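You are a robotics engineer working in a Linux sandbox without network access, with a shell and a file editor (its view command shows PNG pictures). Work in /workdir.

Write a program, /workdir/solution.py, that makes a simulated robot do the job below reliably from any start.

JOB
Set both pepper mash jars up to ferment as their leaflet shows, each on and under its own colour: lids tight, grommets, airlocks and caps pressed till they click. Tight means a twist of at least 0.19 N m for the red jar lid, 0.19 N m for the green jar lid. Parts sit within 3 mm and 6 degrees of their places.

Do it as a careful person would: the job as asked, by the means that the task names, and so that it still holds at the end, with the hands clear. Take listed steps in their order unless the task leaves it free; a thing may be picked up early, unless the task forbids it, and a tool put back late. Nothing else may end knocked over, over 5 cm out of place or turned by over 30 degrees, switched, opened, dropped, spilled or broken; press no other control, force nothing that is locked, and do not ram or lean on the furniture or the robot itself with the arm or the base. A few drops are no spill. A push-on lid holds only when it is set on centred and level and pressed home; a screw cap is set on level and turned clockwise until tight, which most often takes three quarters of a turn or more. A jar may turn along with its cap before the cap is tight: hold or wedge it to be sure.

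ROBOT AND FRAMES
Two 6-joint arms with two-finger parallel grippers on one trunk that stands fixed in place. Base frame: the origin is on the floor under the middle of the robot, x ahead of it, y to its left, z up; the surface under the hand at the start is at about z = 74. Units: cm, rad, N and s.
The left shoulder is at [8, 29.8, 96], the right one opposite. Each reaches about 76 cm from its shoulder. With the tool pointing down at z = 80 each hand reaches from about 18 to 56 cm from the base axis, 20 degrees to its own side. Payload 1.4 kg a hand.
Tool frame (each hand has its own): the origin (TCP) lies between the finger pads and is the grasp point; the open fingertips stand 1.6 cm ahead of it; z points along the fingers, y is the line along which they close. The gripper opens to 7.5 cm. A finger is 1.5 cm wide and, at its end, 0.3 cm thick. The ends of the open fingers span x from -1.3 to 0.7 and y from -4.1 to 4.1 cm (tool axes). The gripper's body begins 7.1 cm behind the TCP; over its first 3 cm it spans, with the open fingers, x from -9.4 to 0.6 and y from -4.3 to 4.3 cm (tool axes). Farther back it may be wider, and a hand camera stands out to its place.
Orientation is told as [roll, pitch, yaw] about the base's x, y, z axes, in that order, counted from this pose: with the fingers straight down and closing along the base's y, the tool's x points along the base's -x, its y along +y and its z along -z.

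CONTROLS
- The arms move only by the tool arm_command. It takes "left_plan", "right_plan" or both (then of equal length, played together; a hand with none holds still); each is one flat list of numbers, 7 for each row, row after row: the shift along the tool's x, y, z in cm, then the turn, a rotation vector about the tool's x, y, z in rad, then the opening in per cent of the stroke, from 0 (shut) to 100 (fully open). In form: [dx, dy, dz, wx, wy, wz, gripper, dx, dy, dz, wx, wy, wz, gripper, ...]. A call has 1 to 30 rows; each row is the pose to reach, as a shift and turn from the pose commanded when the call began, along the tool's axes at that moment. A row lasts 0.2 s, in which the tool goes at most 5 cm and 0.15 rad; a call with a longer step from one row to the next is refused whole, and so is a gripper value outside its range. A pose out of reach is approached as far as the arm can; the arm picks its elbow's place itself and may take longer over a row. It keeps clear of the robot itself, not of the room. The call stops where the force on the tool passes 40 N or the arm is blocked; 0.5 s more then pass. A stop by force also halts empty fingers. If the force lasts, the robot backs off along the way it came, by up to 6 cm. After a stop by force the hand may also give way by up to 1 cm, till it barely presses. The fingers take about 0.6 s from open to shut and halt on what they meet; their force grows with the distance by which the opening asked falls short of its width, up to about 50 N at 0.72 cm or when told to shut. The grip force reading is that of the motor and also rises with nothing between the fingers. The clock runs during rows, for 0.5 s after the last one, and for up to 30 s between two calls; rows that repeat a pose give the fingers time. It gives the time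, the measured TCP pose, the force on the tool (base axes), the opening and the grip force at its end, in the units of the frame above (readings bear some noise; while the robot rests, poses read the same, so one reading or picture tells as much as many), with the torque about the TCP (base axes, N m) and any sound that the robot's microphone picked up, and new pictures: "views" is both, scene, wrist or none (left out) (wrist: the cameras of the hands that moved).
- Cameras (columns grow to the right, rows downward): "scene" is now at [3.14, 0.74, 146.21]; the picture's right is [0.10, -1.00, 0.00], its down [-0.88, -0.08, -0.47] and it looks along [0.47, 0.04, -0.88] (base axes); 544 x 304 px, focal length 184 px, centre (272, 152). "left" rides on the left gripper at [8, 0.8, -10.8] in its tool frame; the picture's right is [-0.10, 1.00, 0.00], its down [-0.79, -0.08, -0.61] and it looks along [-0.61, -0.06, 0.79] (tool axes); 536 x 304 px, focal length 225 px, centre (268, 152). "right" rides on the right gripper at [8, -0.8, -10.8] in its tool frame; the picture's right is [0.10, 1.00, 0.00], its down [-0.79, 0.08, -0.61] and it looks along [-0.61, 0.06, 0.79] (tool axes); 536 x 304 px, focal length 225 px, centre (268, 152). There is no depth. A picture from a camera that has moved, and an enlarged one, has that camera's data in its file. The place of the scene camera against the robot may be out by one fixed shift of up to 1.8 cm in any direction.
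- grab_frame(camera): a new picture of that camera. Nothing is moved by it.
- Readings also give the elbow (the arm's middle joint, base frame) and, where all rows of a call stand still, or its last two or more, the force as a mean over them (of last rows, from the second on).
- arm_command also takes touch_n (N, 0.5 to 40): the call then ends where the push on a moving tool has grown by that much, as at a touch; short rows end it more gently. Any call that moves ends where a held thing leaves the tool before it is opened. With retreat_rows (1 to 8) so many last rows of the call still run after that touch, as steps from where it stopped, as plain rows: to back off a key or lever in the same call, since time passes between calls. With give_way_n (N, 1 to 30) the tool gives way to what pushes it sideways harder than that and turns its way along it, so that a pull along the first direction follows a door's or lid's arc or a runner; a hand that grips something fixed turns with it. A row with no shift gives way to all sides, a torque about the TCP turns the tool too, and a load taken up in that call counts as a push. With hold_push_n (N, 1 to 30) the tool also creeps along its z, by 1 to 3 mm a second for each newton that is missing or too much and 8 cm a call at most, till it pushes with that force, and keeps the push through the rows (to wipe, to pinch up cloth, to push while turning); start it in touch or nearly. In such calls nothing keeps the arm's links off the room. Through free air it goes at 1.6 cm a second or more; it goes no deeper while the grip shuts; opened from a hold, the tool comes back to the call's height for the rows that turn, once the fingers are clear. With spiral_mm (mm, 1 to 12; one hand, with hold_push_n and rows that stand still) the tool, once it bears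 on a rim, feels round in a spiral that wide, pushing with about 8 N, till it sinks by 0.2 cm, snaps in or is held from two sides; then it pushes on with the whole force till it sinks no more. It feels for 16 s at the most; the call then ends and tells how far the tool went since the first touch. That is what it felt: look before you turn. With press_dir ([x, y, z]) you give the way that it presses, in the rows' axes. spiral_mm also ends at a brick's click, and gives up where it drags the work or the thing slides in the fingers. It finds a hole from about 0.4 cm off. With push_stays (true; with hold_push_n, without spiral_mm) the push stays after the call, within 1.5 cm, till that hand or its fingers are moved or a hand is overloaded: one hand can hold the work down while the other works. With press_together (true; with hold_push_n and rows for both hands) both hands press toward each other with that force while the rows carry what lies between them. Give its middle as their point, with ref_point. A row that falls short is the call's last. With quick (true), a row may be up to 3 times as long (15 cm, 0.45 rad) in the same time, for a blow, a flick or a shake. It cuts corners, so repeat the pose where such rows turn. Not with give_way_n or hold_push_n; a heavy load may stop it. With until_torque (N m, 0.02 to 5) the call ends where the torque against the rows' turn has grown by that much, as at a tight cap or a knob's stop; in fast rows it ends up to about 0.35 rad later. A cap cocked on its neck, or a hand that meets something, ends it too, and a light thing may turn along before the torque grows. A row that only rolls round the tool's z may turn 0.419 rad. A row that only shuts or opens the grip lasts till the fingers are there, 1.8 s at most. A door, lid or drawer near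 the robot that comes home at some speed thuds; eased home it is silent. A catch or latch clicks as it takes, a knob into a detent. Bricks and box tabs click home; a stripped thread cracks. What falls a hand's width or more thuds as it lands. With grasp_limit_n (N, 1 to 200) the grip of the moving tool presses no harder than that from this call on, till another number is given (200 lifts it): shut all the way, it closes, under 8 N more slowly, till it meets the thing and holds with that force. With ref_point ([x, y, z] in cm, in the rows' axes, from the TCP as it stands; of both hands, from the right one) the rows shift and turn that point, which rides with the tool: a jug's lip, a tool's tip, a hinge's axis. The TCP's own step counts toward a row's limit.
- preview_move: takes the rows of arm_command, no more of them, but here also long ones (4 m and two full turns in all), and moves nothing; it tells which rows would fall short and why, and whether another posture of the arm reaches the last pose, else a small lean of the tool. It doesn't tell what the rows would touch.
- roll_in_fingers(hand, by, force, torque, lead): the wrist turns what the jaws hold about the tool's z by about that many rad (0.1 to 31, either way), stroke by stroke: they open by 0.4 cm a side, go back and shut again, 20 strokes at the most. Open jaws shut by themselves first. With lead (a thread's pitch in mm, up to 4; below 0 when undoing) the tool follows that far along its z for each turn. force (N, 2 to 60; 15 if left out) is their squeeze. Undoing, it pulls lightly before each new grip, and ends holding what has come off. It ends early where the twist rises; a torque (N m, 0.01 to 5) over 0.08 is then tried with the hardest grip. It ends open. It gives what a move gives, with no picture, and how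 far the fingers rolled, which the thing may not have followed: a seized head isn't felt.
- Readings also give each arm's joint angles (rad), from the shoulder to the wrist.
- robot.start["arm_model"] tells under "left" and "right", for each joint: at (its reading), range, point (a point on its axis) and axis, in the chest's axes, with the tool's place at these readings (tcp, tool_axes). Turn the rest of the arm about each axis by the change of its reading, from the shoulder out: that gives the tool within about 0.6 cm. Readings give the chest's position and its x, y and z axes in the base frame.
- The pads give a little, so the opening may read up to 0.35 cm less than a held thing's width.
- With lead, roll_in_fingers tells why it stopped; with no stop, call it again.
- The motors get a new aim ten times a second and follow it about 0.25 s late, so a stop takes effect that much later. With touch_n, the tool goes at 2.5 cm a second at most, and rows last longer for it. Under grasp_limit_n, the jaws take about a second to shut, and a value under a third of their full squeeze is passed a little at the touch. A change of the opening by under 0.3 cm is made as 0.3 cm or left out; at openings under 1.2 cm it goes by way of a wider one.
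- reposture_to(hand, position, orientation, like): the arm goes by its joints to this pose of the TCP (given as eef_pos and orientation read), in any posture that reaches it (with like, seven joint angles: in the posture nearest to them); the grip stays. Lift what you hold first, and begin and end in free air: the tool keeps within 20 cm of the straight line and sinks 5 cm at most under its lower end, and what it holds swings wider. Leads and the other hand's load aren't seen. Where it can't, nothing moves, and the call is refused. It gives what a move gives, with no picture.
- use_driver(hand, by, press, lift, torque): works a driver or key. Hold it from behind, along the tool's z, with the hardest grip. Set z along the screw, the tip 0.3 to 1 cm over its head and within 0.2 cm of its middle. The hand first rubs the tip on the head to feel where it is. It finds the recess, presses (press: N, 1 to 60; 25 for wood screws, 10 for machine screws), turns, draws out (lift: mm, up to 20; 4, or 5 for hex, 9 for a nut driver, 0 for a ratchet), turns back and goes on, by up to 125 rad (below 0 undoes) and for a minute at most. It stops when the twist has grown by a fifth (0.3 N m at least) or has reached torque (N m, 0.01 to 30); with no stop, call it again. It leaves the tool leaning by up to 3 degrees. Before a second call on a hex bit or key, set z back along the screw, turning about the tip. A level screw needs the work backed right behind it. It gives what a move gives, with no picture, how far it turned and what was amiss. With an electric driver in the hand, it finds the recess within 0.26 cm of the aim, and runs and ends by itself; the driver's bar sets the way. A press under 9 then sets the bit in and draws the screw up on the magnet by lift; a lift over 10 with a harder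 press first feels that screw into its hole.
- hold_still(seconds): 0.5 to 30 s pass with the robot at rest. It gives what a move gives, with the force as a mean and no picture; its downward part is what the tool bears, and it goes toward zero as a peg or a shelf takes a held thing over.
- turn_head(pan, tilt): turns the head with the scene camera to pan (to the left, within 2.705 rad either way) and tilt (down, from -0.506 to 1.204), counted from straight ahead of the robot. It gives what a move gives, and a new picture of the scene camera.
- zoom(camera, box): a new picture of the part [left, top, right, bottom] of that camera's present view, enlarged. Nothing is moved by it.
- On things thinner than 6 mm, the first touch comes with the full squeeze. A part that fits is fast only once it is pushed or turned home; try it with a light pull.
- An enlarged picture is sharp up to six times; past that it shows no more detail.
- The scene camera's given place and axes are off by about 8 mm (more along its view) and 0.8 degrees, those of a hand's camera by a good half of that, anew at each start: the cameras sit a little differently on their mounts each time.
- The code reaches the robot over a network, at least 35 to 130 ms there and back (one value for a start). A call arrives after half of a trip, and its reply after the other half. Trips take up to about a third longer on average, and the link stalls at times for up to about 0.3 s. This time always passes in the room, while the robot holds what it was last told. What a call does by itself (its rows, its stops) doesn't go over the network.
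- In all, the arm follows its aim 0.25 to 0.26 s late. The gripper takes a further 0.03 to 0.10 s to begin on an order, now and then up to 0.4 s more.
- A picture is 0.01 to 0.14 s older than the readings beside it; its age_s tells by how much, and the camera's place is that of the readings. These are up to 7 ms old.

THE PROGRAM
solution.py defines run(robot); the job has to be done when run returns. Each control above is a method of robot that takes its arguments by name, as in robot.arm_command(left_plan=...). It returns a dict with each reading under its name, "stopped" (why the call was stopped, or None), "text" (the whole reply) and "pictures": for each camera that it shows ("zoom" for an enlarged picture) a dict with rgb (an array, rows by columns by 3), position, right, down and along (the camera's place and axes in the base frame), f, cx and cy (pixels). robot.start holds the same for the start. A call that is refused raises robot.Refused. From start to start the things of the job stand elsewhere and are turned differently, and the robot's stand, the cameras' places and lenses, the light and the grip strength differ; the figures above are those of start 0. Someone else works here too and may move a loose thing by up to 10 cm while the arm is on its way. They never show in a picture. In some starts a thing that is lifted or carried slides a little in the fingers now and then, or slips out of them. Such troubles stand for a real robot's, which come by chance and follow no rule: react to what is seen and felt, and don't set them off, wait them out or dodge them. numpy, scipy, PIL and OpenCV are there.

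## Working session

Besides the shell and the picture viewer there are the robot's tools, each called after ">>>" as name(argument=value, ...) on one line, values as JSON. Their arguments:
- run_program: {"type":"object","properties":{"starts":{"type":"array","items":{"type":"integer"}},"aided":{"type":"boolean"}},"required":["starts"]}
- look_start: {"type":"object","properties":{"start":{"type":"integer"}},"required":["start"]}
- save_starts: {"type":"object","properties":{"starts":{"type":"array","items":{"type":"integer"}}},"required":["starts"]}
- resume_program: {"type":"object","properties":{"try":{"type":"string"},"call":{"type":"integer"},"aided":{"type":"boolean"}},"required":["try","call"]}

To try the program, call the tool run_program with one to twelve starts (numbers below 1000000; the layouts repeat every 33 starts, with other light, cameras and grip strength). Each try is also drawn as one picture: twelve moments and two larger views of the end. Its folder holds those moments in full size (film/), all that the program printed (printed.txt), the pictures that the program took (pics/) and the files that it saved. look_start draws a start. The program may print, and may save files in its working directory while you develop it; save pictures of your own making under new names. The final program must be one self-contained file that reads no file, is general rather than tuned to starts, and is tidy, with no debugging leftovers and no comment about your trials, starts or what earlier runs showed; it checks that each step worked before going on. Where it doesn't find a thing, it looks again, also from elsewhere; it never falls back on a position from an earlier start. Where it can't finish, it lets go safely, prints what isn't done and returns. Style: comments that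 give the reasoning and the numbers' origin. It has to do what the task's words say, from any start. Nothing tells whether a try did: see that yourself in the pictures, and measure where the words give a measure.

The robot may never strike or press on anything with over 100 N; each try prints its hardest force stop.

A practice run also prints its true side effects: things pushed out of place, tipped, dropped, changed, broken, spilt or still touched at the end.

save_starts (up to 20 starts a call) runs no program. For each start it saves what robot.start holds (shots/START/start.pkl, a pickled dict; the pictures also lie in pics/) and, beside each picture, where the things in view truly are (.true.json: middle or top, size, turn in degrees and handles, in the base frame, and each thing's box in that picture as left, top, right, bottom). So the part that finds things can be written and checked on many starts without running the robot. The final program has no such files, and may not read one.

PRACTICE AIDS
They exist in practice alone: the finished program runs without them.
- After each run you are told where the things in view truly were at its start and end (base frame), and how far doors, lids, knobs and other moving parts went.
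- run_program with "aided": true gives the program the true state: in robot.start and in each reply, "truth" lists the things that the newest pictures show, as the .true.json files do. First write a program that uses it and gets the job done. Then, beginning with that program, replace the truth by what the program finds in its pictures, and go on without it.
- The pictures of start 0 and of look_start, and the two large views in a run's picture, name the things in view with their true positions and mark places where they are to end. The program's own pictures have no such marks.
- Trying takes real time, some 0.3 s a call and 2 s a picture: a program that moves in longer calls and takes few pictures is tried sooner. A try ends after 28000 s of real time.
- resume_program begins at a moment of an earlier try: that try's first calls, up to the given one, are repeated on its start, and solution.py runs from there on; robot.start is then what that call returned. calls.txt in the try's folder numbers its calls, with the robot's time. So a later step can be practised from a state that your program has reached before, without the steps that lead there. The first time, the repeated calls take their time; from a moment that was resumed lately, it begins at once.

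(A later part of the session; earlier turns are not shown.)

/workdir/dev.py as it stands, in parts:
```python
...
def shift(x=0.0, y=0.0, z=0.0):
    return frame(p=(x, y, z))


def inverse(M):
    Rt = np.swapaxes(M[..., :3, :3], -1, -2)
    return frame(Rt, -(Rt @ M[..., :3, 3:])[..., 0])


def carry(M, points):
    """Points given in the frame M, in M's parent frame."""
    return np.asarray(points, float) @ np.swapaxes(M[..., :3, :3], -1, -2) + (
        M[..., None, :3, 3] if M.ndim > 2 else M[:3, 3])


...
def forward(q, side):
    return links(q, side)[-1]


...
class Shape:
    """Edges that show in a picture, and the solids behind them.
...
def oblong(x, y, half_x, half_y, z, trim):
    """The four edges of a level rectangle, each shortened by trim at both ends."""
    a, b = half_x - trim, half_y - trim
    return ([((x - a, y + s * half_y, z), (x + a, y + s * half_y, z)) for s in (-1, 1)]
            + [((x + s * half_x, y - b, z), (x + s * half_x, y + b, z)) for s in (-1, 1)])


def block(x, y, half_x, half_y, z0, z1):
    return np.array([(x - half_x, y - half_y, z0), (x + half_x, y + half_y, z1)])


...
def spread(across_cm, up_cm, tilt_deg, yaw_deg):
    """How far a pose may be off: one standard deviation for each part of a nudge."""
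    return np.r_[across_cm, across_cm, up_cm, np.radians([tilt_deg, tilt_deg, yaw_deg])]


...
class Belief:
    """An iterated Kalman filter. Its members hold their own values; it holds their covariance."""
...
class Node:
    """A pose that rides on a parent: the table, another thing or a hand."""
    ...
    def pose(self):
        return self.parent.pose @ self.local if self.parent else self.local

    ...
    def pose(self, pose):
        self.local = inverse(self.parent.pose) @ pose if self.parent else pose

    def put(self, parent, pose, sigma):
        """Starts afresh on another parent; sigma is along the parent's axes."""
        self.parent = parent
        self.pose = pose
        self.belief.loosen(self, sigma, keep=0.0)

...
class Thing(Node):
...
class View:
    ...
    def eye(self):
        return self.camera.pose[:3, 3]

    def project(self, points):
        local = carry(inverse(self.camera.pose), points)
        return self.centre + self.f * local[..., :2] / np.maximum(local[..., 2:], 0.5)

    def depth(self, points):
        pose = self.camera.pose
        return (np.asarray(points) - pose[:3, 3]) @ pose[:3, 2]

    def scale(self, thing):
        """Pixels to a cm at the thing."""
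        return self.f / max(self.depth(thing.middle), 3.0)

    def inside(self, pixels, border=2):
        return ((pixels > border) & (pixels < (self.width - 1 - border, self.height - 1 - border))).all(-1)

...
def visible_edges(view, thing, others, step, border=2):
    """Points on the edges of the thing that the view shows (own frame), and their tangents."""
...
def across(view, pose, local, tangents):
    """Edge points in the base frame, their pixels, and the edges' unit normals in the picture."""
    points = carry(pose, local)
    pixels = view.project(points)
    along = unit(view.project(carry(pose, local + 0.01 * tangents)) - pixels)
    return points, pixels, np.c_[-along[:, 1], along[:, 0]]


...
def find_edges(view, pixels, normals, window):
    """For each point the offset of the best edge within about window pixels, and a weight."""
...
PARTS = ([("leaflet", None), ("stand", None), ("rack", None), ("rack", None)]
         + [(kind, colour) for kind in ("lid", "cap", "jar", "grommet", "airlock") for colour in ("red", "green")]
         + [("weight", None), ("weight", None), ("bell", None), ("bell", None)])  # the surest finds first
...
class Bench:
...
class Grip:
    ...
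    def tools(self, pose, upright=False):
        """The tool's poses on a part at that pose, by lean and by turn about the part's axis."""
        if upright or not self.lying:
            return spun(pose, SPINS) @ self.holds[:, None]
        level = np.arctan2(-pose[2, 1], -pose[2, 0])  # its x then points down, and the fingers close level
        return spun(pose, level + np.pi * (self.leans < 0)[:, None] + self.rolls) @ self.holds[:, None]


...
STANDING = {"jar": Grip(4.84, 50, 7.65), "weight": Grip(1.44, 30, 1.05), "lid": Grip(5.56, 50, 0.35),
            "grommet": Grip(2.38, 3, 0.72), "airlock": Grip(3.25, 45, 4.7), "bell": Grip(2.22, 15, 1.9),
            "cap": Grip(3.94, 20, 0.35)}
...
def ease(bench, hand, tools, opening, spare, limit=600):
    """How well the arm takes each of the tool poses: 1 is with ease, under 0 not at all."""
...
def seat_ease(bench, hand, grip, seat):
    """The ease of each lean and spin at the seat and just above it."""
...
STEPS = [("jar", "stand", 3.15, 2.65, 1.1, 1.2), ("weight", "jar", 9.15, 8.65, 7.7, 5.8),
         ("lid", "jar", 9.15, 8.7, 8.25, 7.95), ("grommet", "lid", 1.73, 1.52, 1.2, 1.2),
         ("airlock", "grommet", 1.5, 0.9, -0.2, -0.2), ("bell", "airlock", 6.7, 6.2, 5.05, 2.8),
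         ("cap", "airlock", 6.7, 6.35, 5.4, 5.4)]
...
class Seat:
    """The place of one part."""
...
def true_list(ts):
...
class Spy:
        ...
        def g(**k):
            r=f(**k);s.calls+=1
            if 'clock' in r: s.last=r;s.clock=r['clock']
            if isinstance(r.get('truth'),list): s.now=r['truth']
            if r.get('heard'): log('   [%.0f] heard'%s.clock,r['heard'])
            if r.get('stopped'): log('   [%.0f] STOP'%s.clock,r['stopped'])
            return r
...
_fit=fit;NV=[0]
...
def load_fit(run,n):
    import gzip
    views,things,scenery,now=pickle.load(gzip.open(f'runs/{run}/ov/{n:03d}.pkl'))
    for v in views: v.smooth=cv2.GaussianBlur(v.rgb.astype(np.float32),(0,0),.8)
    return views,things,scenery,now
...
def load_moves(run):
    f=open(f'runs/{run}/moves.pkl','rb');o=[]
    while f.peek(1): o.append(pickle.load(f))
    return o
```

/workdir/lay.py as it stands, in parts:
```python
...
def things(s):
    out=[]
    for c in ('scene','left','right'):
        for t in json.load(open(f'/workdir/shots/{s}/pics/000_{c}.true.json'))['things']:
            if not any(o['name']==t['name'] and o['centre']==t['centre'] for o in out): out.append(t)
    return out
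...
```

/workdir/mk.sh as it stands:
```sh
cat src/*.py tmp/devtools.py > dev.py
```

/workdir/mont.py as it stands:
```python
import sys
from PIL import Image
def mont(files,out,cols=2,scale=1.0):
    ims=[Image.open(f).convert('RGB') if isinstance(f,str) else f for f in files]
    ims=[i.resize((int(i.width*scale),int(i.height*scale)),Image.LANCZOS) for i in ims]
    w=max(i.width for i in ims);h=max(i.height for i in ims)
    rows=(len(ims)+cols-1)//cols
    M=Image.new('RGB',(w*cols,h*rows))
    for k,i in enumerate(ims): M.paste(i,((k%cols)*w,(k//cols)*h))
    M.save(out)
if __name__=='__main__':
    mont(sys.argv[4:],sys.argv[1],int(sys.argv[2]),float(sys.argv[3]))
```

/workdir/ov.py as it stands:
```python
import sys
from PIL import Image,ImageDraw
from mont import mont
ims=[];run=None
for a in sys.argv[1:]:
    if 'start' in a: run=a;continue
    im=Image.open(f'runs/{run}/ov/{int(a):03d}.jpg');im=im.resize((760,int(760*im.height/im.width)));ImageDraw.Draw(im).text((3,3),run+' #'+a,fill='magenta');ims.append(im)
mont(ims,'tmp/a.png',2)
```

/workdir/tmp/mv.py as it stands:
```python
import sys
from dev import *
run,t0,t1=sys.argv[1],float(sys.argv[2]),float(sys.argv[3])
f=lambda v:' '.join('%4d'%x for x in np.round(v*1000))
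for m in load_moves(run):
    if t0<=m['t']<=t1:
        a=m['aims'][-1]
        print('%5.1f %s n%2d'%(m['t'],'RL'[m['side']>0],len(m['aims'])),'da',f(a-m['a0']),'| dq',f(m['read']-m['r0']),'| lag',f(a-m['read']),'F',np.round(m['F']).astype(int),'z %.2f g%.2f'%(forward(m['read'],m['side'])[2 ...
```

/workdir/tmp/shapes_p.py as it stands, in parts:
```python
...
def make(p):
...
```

View /workdir/tmp/a.png

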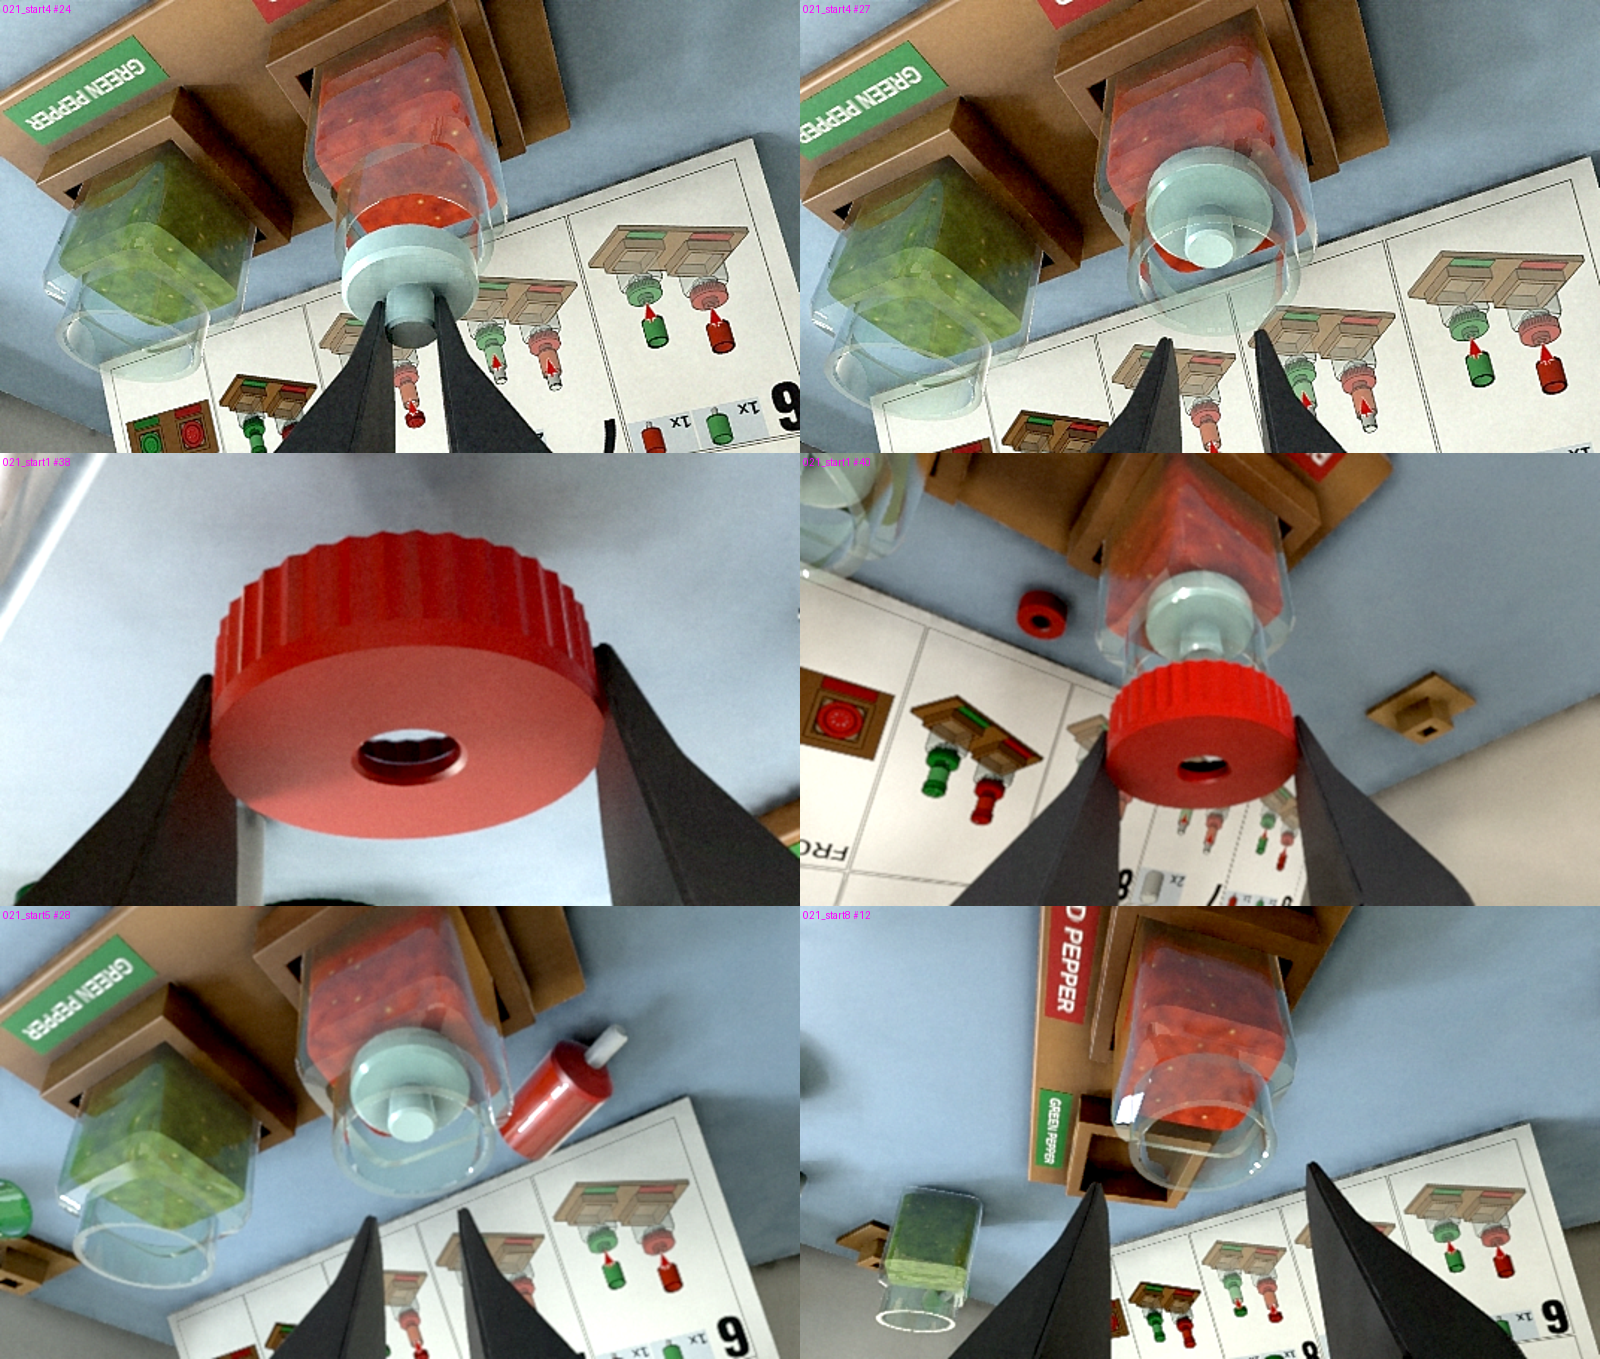

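```bash
cd /workdir; cat > tmp/cal.py <<'EOF'
"""Camera poses of logged close views, fitted to truth-placed opaque things. -> tmp/cal.pkl"""
import sys,glob
from dev import *
import dev
out=[]
for run in sys.argv[1:]:
  for f in sorted(glob.glob(f'runs/{run}/ov/*.pkl')):
    n=int(f[-7:-4]);views,things,scenery,now=load_fit(run,n);v=views[0]
    if v.width>600 or not now or not isinstance(v.camera.parent,Hand): continue
    T=true_list(now);st=[t for t in things if t.kind=='stand'];ts=[P for k,c,P in T if k=='stand']
    if not st or not ts or not v.inside(v.project(carry(st[0].pose,(0,0,6))),-250): continue
    if v.depth(st[0].middle)>34: continue
    b=Belief();D=ts[0]@inverse(st[0].pose);cam=Node(b,None,D@v.camera.pose,spread(.25,.25,.7,.7));tab=Node(b,None,np.eye(4),np.zeros(6));TT=[];lids={}
    for t,(k,c,P) in zip(now,T):
        if k=='leaflet' or t['tilt']>0.5: continue
        if k=='grommet': P=P@shift(z=.1)
        TT.append(Thing(tab,k,c,P,spread(.03,.03,.1,.3)))
    for t in TT:   # coaxial stacks
        u=[x for x in TT if x.kind=='lid' and x.colour==t.colour and x.pose[2,3]>80 and np.hypot(*(x.pose-t.pose)[:2,3])<.15]
        if u and t is not u[0] and u[0].pose[2,3]<83.45 and t.kind in('jar','grommet','airlock') and t.pose[2,3]<84.45:
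            P=t.pose.copy();P[:2,3]=u[0].pose[:2,3];t.put(u[0],P,spread(.003,.03,.01,.3));t.rigid=True
    for w in views: w.camera=cam
    m=dev._fit(views,[t for t in TT if t.kind not in('jar','airlock','bell')],TT)
    if m.get([t for t in TT if t.kind=='stand'][0],0)>.55: del v.smooth;out.append((run,n,v,TT))
print(len(out));pickle.dump(out,open('tmp/cal.pkl','wb'))
EOF
time ./py tmp/cal.py 021_start4 021_start5 021_start8 021_start13 021_start1 021_start3
cat > tmp/prof.py <<'EOF'
import sys
from dev import *
D=pickle.load(open('tmp/cal.pkl','rb'))
for _,_,v,_ in D: v.smooth=cv2.GaussianBlur(v.rgb.astype(np.float32),(0,0),.8)
def profile(kind,make,vals,label,cond=lambda t:True):
    """mean edge presence of a primitive as one parameter varies"""
    acc=np.zeros((len(vals),2))
    for run,n,v,TT in D[::2]:
        for t in TT:
            if t.kind==kind and t.pose[2,3]>74.5 and cond(t) and v.scale(t)>18 and v.inside(v.project(t.middle),-40):
                old=t.shape
                for i,x in enumerate(vals):
                    s=make(x);s.middle,s.size=old.middle,old.size;t.shape=s
                    l,tg=visible_edges(v,t,TT,.2)
                    if len(l)>1:
                        p,px,nr=across(v,t.pose,l,tg);f,w=find_edges(v,px,nr,1.2);acc[i]+=(w*np.exp(-.5*(f/v.scale(t)/.025)**2)).sum(),len(l)
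                t.shape=old
    print('%-22s'%label,' '.join('%.2f:%2d'%(x,100*a/max(b,1)) for x,(a,b) in zip(vals,acc)),int(acc[:,1].mean()),flush=True)
if __name__=='__main__':
    fill=lambda h=2.4,z=5.6:[block(0,0,h,h-.5,.5,z),block(0,0,h-.5,h,.5,z)]
    J=lambda **k:Shape(drums=[(2.42,7,9.15)],filling=k.pop('filling',fill()),**k)
    A=lambda a,b,s=.04:np.arange(a,b+1e-6,s)
    profile('jar',lambda x:J(lines=oblong(0,0,x,x,5.7,.6),filling=fill(x-.03,5.67)),A(2.36,2.76),'mash top half')
    profile('jar',lambda x:J(lines=oblong(0,0,2.55,2.55,x,.6),filling=fill(2.52,x-.03)),A(5.5,5.9),'mash top z')
    profile('jar',lambda x:J(lines=[((a,b,3.2),(a,b,5.5)) for a in(-x,x) for b in(-x,x)],filling=[block(0,0,x,x,.5,5.7)]),A(2.28,2.8),'corner')
    profile('jar',lambda x:J(rings=[(x,9.12)]),A(2.0,2.56),'neck r')
    profile('jar',lambda x:J(rings=[(2.42,x),(2.1,x)]),A(8.96,9.32),'neck z')
    profile('jar',lambda x:J(barrels=[(x,7.6,9.1)]),A(2.0,2.56),'neck barrel')
    K=lambda **k:Shape(drums=[(1.45,2.45,6.6),(.4,0,2)],**k);R=lambda t:hasattr(t,'rigid')
    profile('airlock',lambda x:K(barrels=[(x,2.6,6.)]),A(1.46,1.82,.03),'barrel',R)
    profile('airlock',lambda x:K(rings=[(x,6.7)]),A(1.4,1.82,.03),'top r',R)
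    profile('airlock',lambda x:K(rings=[(1.63,x)]),A(6.5,6.9),'top z',R)
    profile('airlock',lambda x:K(rings=[(1.69,x)]),A(2.25,2.65),'foot z',R)
EOF
time ./py tmp/prof.py
```

```text
310
mash top half          2.36:12 2.40:11 2.44:13 2.48:19 2.52:30 2.56:31 2.60:24 2.64:18 2.68:15 2.72:14 2.76:13 7661
mash top z             5.50:13 5.54:14 5.58:15 5.62:18 5.66:25 5.70:32 5.74:34 5.78:27 5.82:21 5.86:16 5.90:14 7619
corner                 2.28:26 2.32:29 2.36:20 2.40:16 2.44:18 2.48:23 2.52:25 2.56:29 2.60:19 2.64:18 2.68:16 2.72:15 2.76:13 2.80:13 3745
neck r                 2.00:20 2.04:22 2.08:22 2.12:23 2.16:24 2.20:21 2.24:18 2.28:15 2.32:16 2.36:19 2.40:25 2.44:26 2.48:21 2.52:17 2.56:14 4672
neck z                 8.96:18 9.00:19 9.04:21 9.08:25 9.12:25 9.16:21 9.20:19 9.24:18 9.28:17 9.32:17 9243
neck barrel            2.00:25 2.04:29 2.08:32 2.12:27 2.16:19 2.20:17 2.24:17 2.28:23 2.32:33 2.36:34 2.40:33 2.44:33 2.48:21 2.52:12 2.56:10 945
barrel                 1.46:33 1.49:36 1.52:41 1.55:46 1.58:48 1.61:52 1.64:47 1.67:50 1.70:62 1.73:35 1.76:18 1.79:20 1.82:20 979
top r                  1.40:20 1.43:21 1.46:22 1.49:24 1.52:34 1.55:38 1.58:28 1.61:19 1.64:24 1.67:39 1.70:41 1.73:30 1.76:21 1.79:17 1.82:16 1033
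top z                  6.50:22 6.54:22 6.58:26 6.62:31 6.66:27 6.70:20 6.74:31 6.78:32 6.82:24 6.86:21 6.90:21 1051
foot z                 2.25:35 2.29:26 2.33:24 2.37:23 2.41:28 2.45:45 2.49:61 2.53:49 2.57:34 2.61:31 2.65:34 1072
real	0m39.745s
user	0m36.417s
sys	0m1.594s

real	0m15.968s
user	0m15.146s
sys	0m0.633s
```

```bash
cd /workdir; ./py tmp/mv.py 021_start4 519 526 | cut -c1-190; ./py -c "
from dev import *
m=[m for m in load_moves('021_start4') if 523<m['t']<525.5][0];print(forward(m['aims'],m['side'])[:,:3,3].round(1).tolist())"; ./py ov.py 021_start4 72; grep -c . runs/021_start*/printed.txt; grep -h "picked gap" runs/021_start*/log.txt | wc -l
```

```text
520.2 L n 1 da    0    0    0    0    0    0 | dq    0    0    0    0   -2    0 | lag   -2    3   -2    2    0    0 F [2 0 0] z 76.83 g1.95 pick_up
521.6 L n 4 da    2  -90  -25  100    0    0 | dq    1  -69  -14   91    0    0 | lag   -1  -17  -13   11    0    0 F [ 0  1 -3] z 79.07 g1.95 glide
525.1 L n15 da -210  501 -1294  782  -82 -109 | dq  -31 -202 -326  532  -12  -18 | lag -180  686 -981  262  -70  -91 F [ 0 -1  0] z 92.32 g0.00 travel
525.9 L n 1 da    0    0    0    0    0    0 | dq    0    0    0    0    0    0 | lag   -2    0    0    0   -2    0 F [0 0 0] z 92.32 g0.00 run
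[[34.7, 1.5, 81.5], [34.6, 1.6, 84.7], [34.6, 1.6, 88.7], [34.5, 1.7, 91.3], [34.5, 1.7, 92.6], [35.3, 1.9, 92.2], [37.6, 1.4, 92.2], [41.4, 0.6, 92.1], [45.5, -0.2, 92.1], [49.4, -1.0, 92.0], [52.0, -1.5, 91.9], [53.3, -1.8, 91.9], [53.9, -1.9, 91.3], [54.1, -2.0, 91.1], [54.1, -2.0, 90.0]]
runs/021_start1/printed.txt:2
runs/021_start13/printed.txt:20
runs/021_start3/printed.txt:6
runs/021_start4/printed.txt:13
runs/021_start5/printed.txt:15
runs/021_start8/printed.txt:1
56
```

```bash
cd /workdir; cat >> tmp/devtools.py <<'EOF'
def bench_from(run,n):
    views,things,scenery,now=load_fit(run,n);b=Bench.__new__(Bench);b.belief=views[0].camera.belief;M=b.belief.members;b.random=np.random.default_rng(0)
    b.hands=[m for m in M if isinstance(m,Hand)];T=[m for m in M if isinstance(m,Thing)];b.parts=[t for t in T if (t.kind,t.colour) in PARTS];b.known=[t for t in scenery if t in b.parts]
    b.top,b.walls,b.plate=[[t for t in T if t.kind==k][-1] for k in ('top','walls','plate')];b.table=b.top.parent;b.extent=b.top.shape.boxes[0][:,:2];b.views=views;b.now=now
    return b
def part_of(b,name): return [p for p in b.parts if p.name==name]
EOF
sh mk.sh; cat > tmp/q4.py <<'EOF'
from dev import *
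b=bench_from('021_start13',52)
for p in b.known: print(p.name,p.middle,p.parent.name if isinstance(p.parent,Thing) else '',end='; ')
lid=part_of(b,'red lid')[0];seat=Seat('red',part_of(b,'red jar')[0],*STEPS[2][:1],*STEPS[2][2:]);g=STANDING['lid']
for h in b.hands:
    print(h.name,h.pose[:3,3],h.error*57,ease(b,h,g.tools(lid.pose),g.opening,[b.top,lid]).max(1),seat_ease(b,h,g,seat).max(1))
print(part_of(b,'leaflet')[0].pose,b.extent)
EOF
./py tmp/q4.py
```

```text
leaflet [75.84  4.34 87.23] ; stand [57.43  3.54 75.32] ; rack [ 57.95 -24.69  74.97] ; rack [59.12 32.32 74.92] ; red lid [61.88 24.35 74.57] ; green lid [43.12 13.47 74.69] ; red cap [37.61 27.93 74.61] ; green cap [ 51.11 -12.83  74.54] ; red jar [58.85  9.26 79.57] stand; green jar [57.09 -2.34 79.59] stand; red grommet [45.19 32.21 74.57] ; green grommet [37.92 -4.62 74.61] ; red airlock [38.49 40.03 75.47] ; green airlock [ 40.67 -24.3   75.5 ] ; weight [57.3  -2.18 81.95] green jar; weight [58.66  9.33 81.92] red jar; bell [47.61  3.72 75.28] ; bell [ 59.9  -11.89  75.22] ; left [ 23.95  30.89 113.02] [ 0.78  0.38 -0.09 -0.03 -0.88  0.12 -0.    0.    0.   -0.    0.    0.  ] [-1. -1. -1. -1. -1. -1. -1. -1. -1. -1. -1. -1. -1. -1. -1. -1. -1.] [-1.44 -2.12 -2.75 -2.11 -1.46  0.33  0.99  0.98  0.96  0.94  0.92  0.89  0.85  0.81  0.75  0.63  0.51]
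right [ 23.95 -32.88 112.85] [-1.39  0.15  0.68  2.32  0.08  1.61 -0.    0.   -0.   -0.    0.   -0.  ] [-1. -1. -1. -1. -1. -1. -1. -1. -1. -1. -1. -1. -1. -1. -1. -1. -1.] [-4.24 -5.09 -5.9  -5.2  -4.47 -3.73 -2.99 -2.27 -1.59 -0.95  0.9   0.87  0.83  0.78  0.67  0.23 -0.19]
[[ 0.86  0.02  0.51 67.82]
 [-0.02  1.   -0.01  4.5 ]
 [-0.51 -0.    0.86 74.2 ]
 [ 0.    0.    0.    1.  ]] [[ 28.75 -30.75]
 [ 92.75  43.25]]
```

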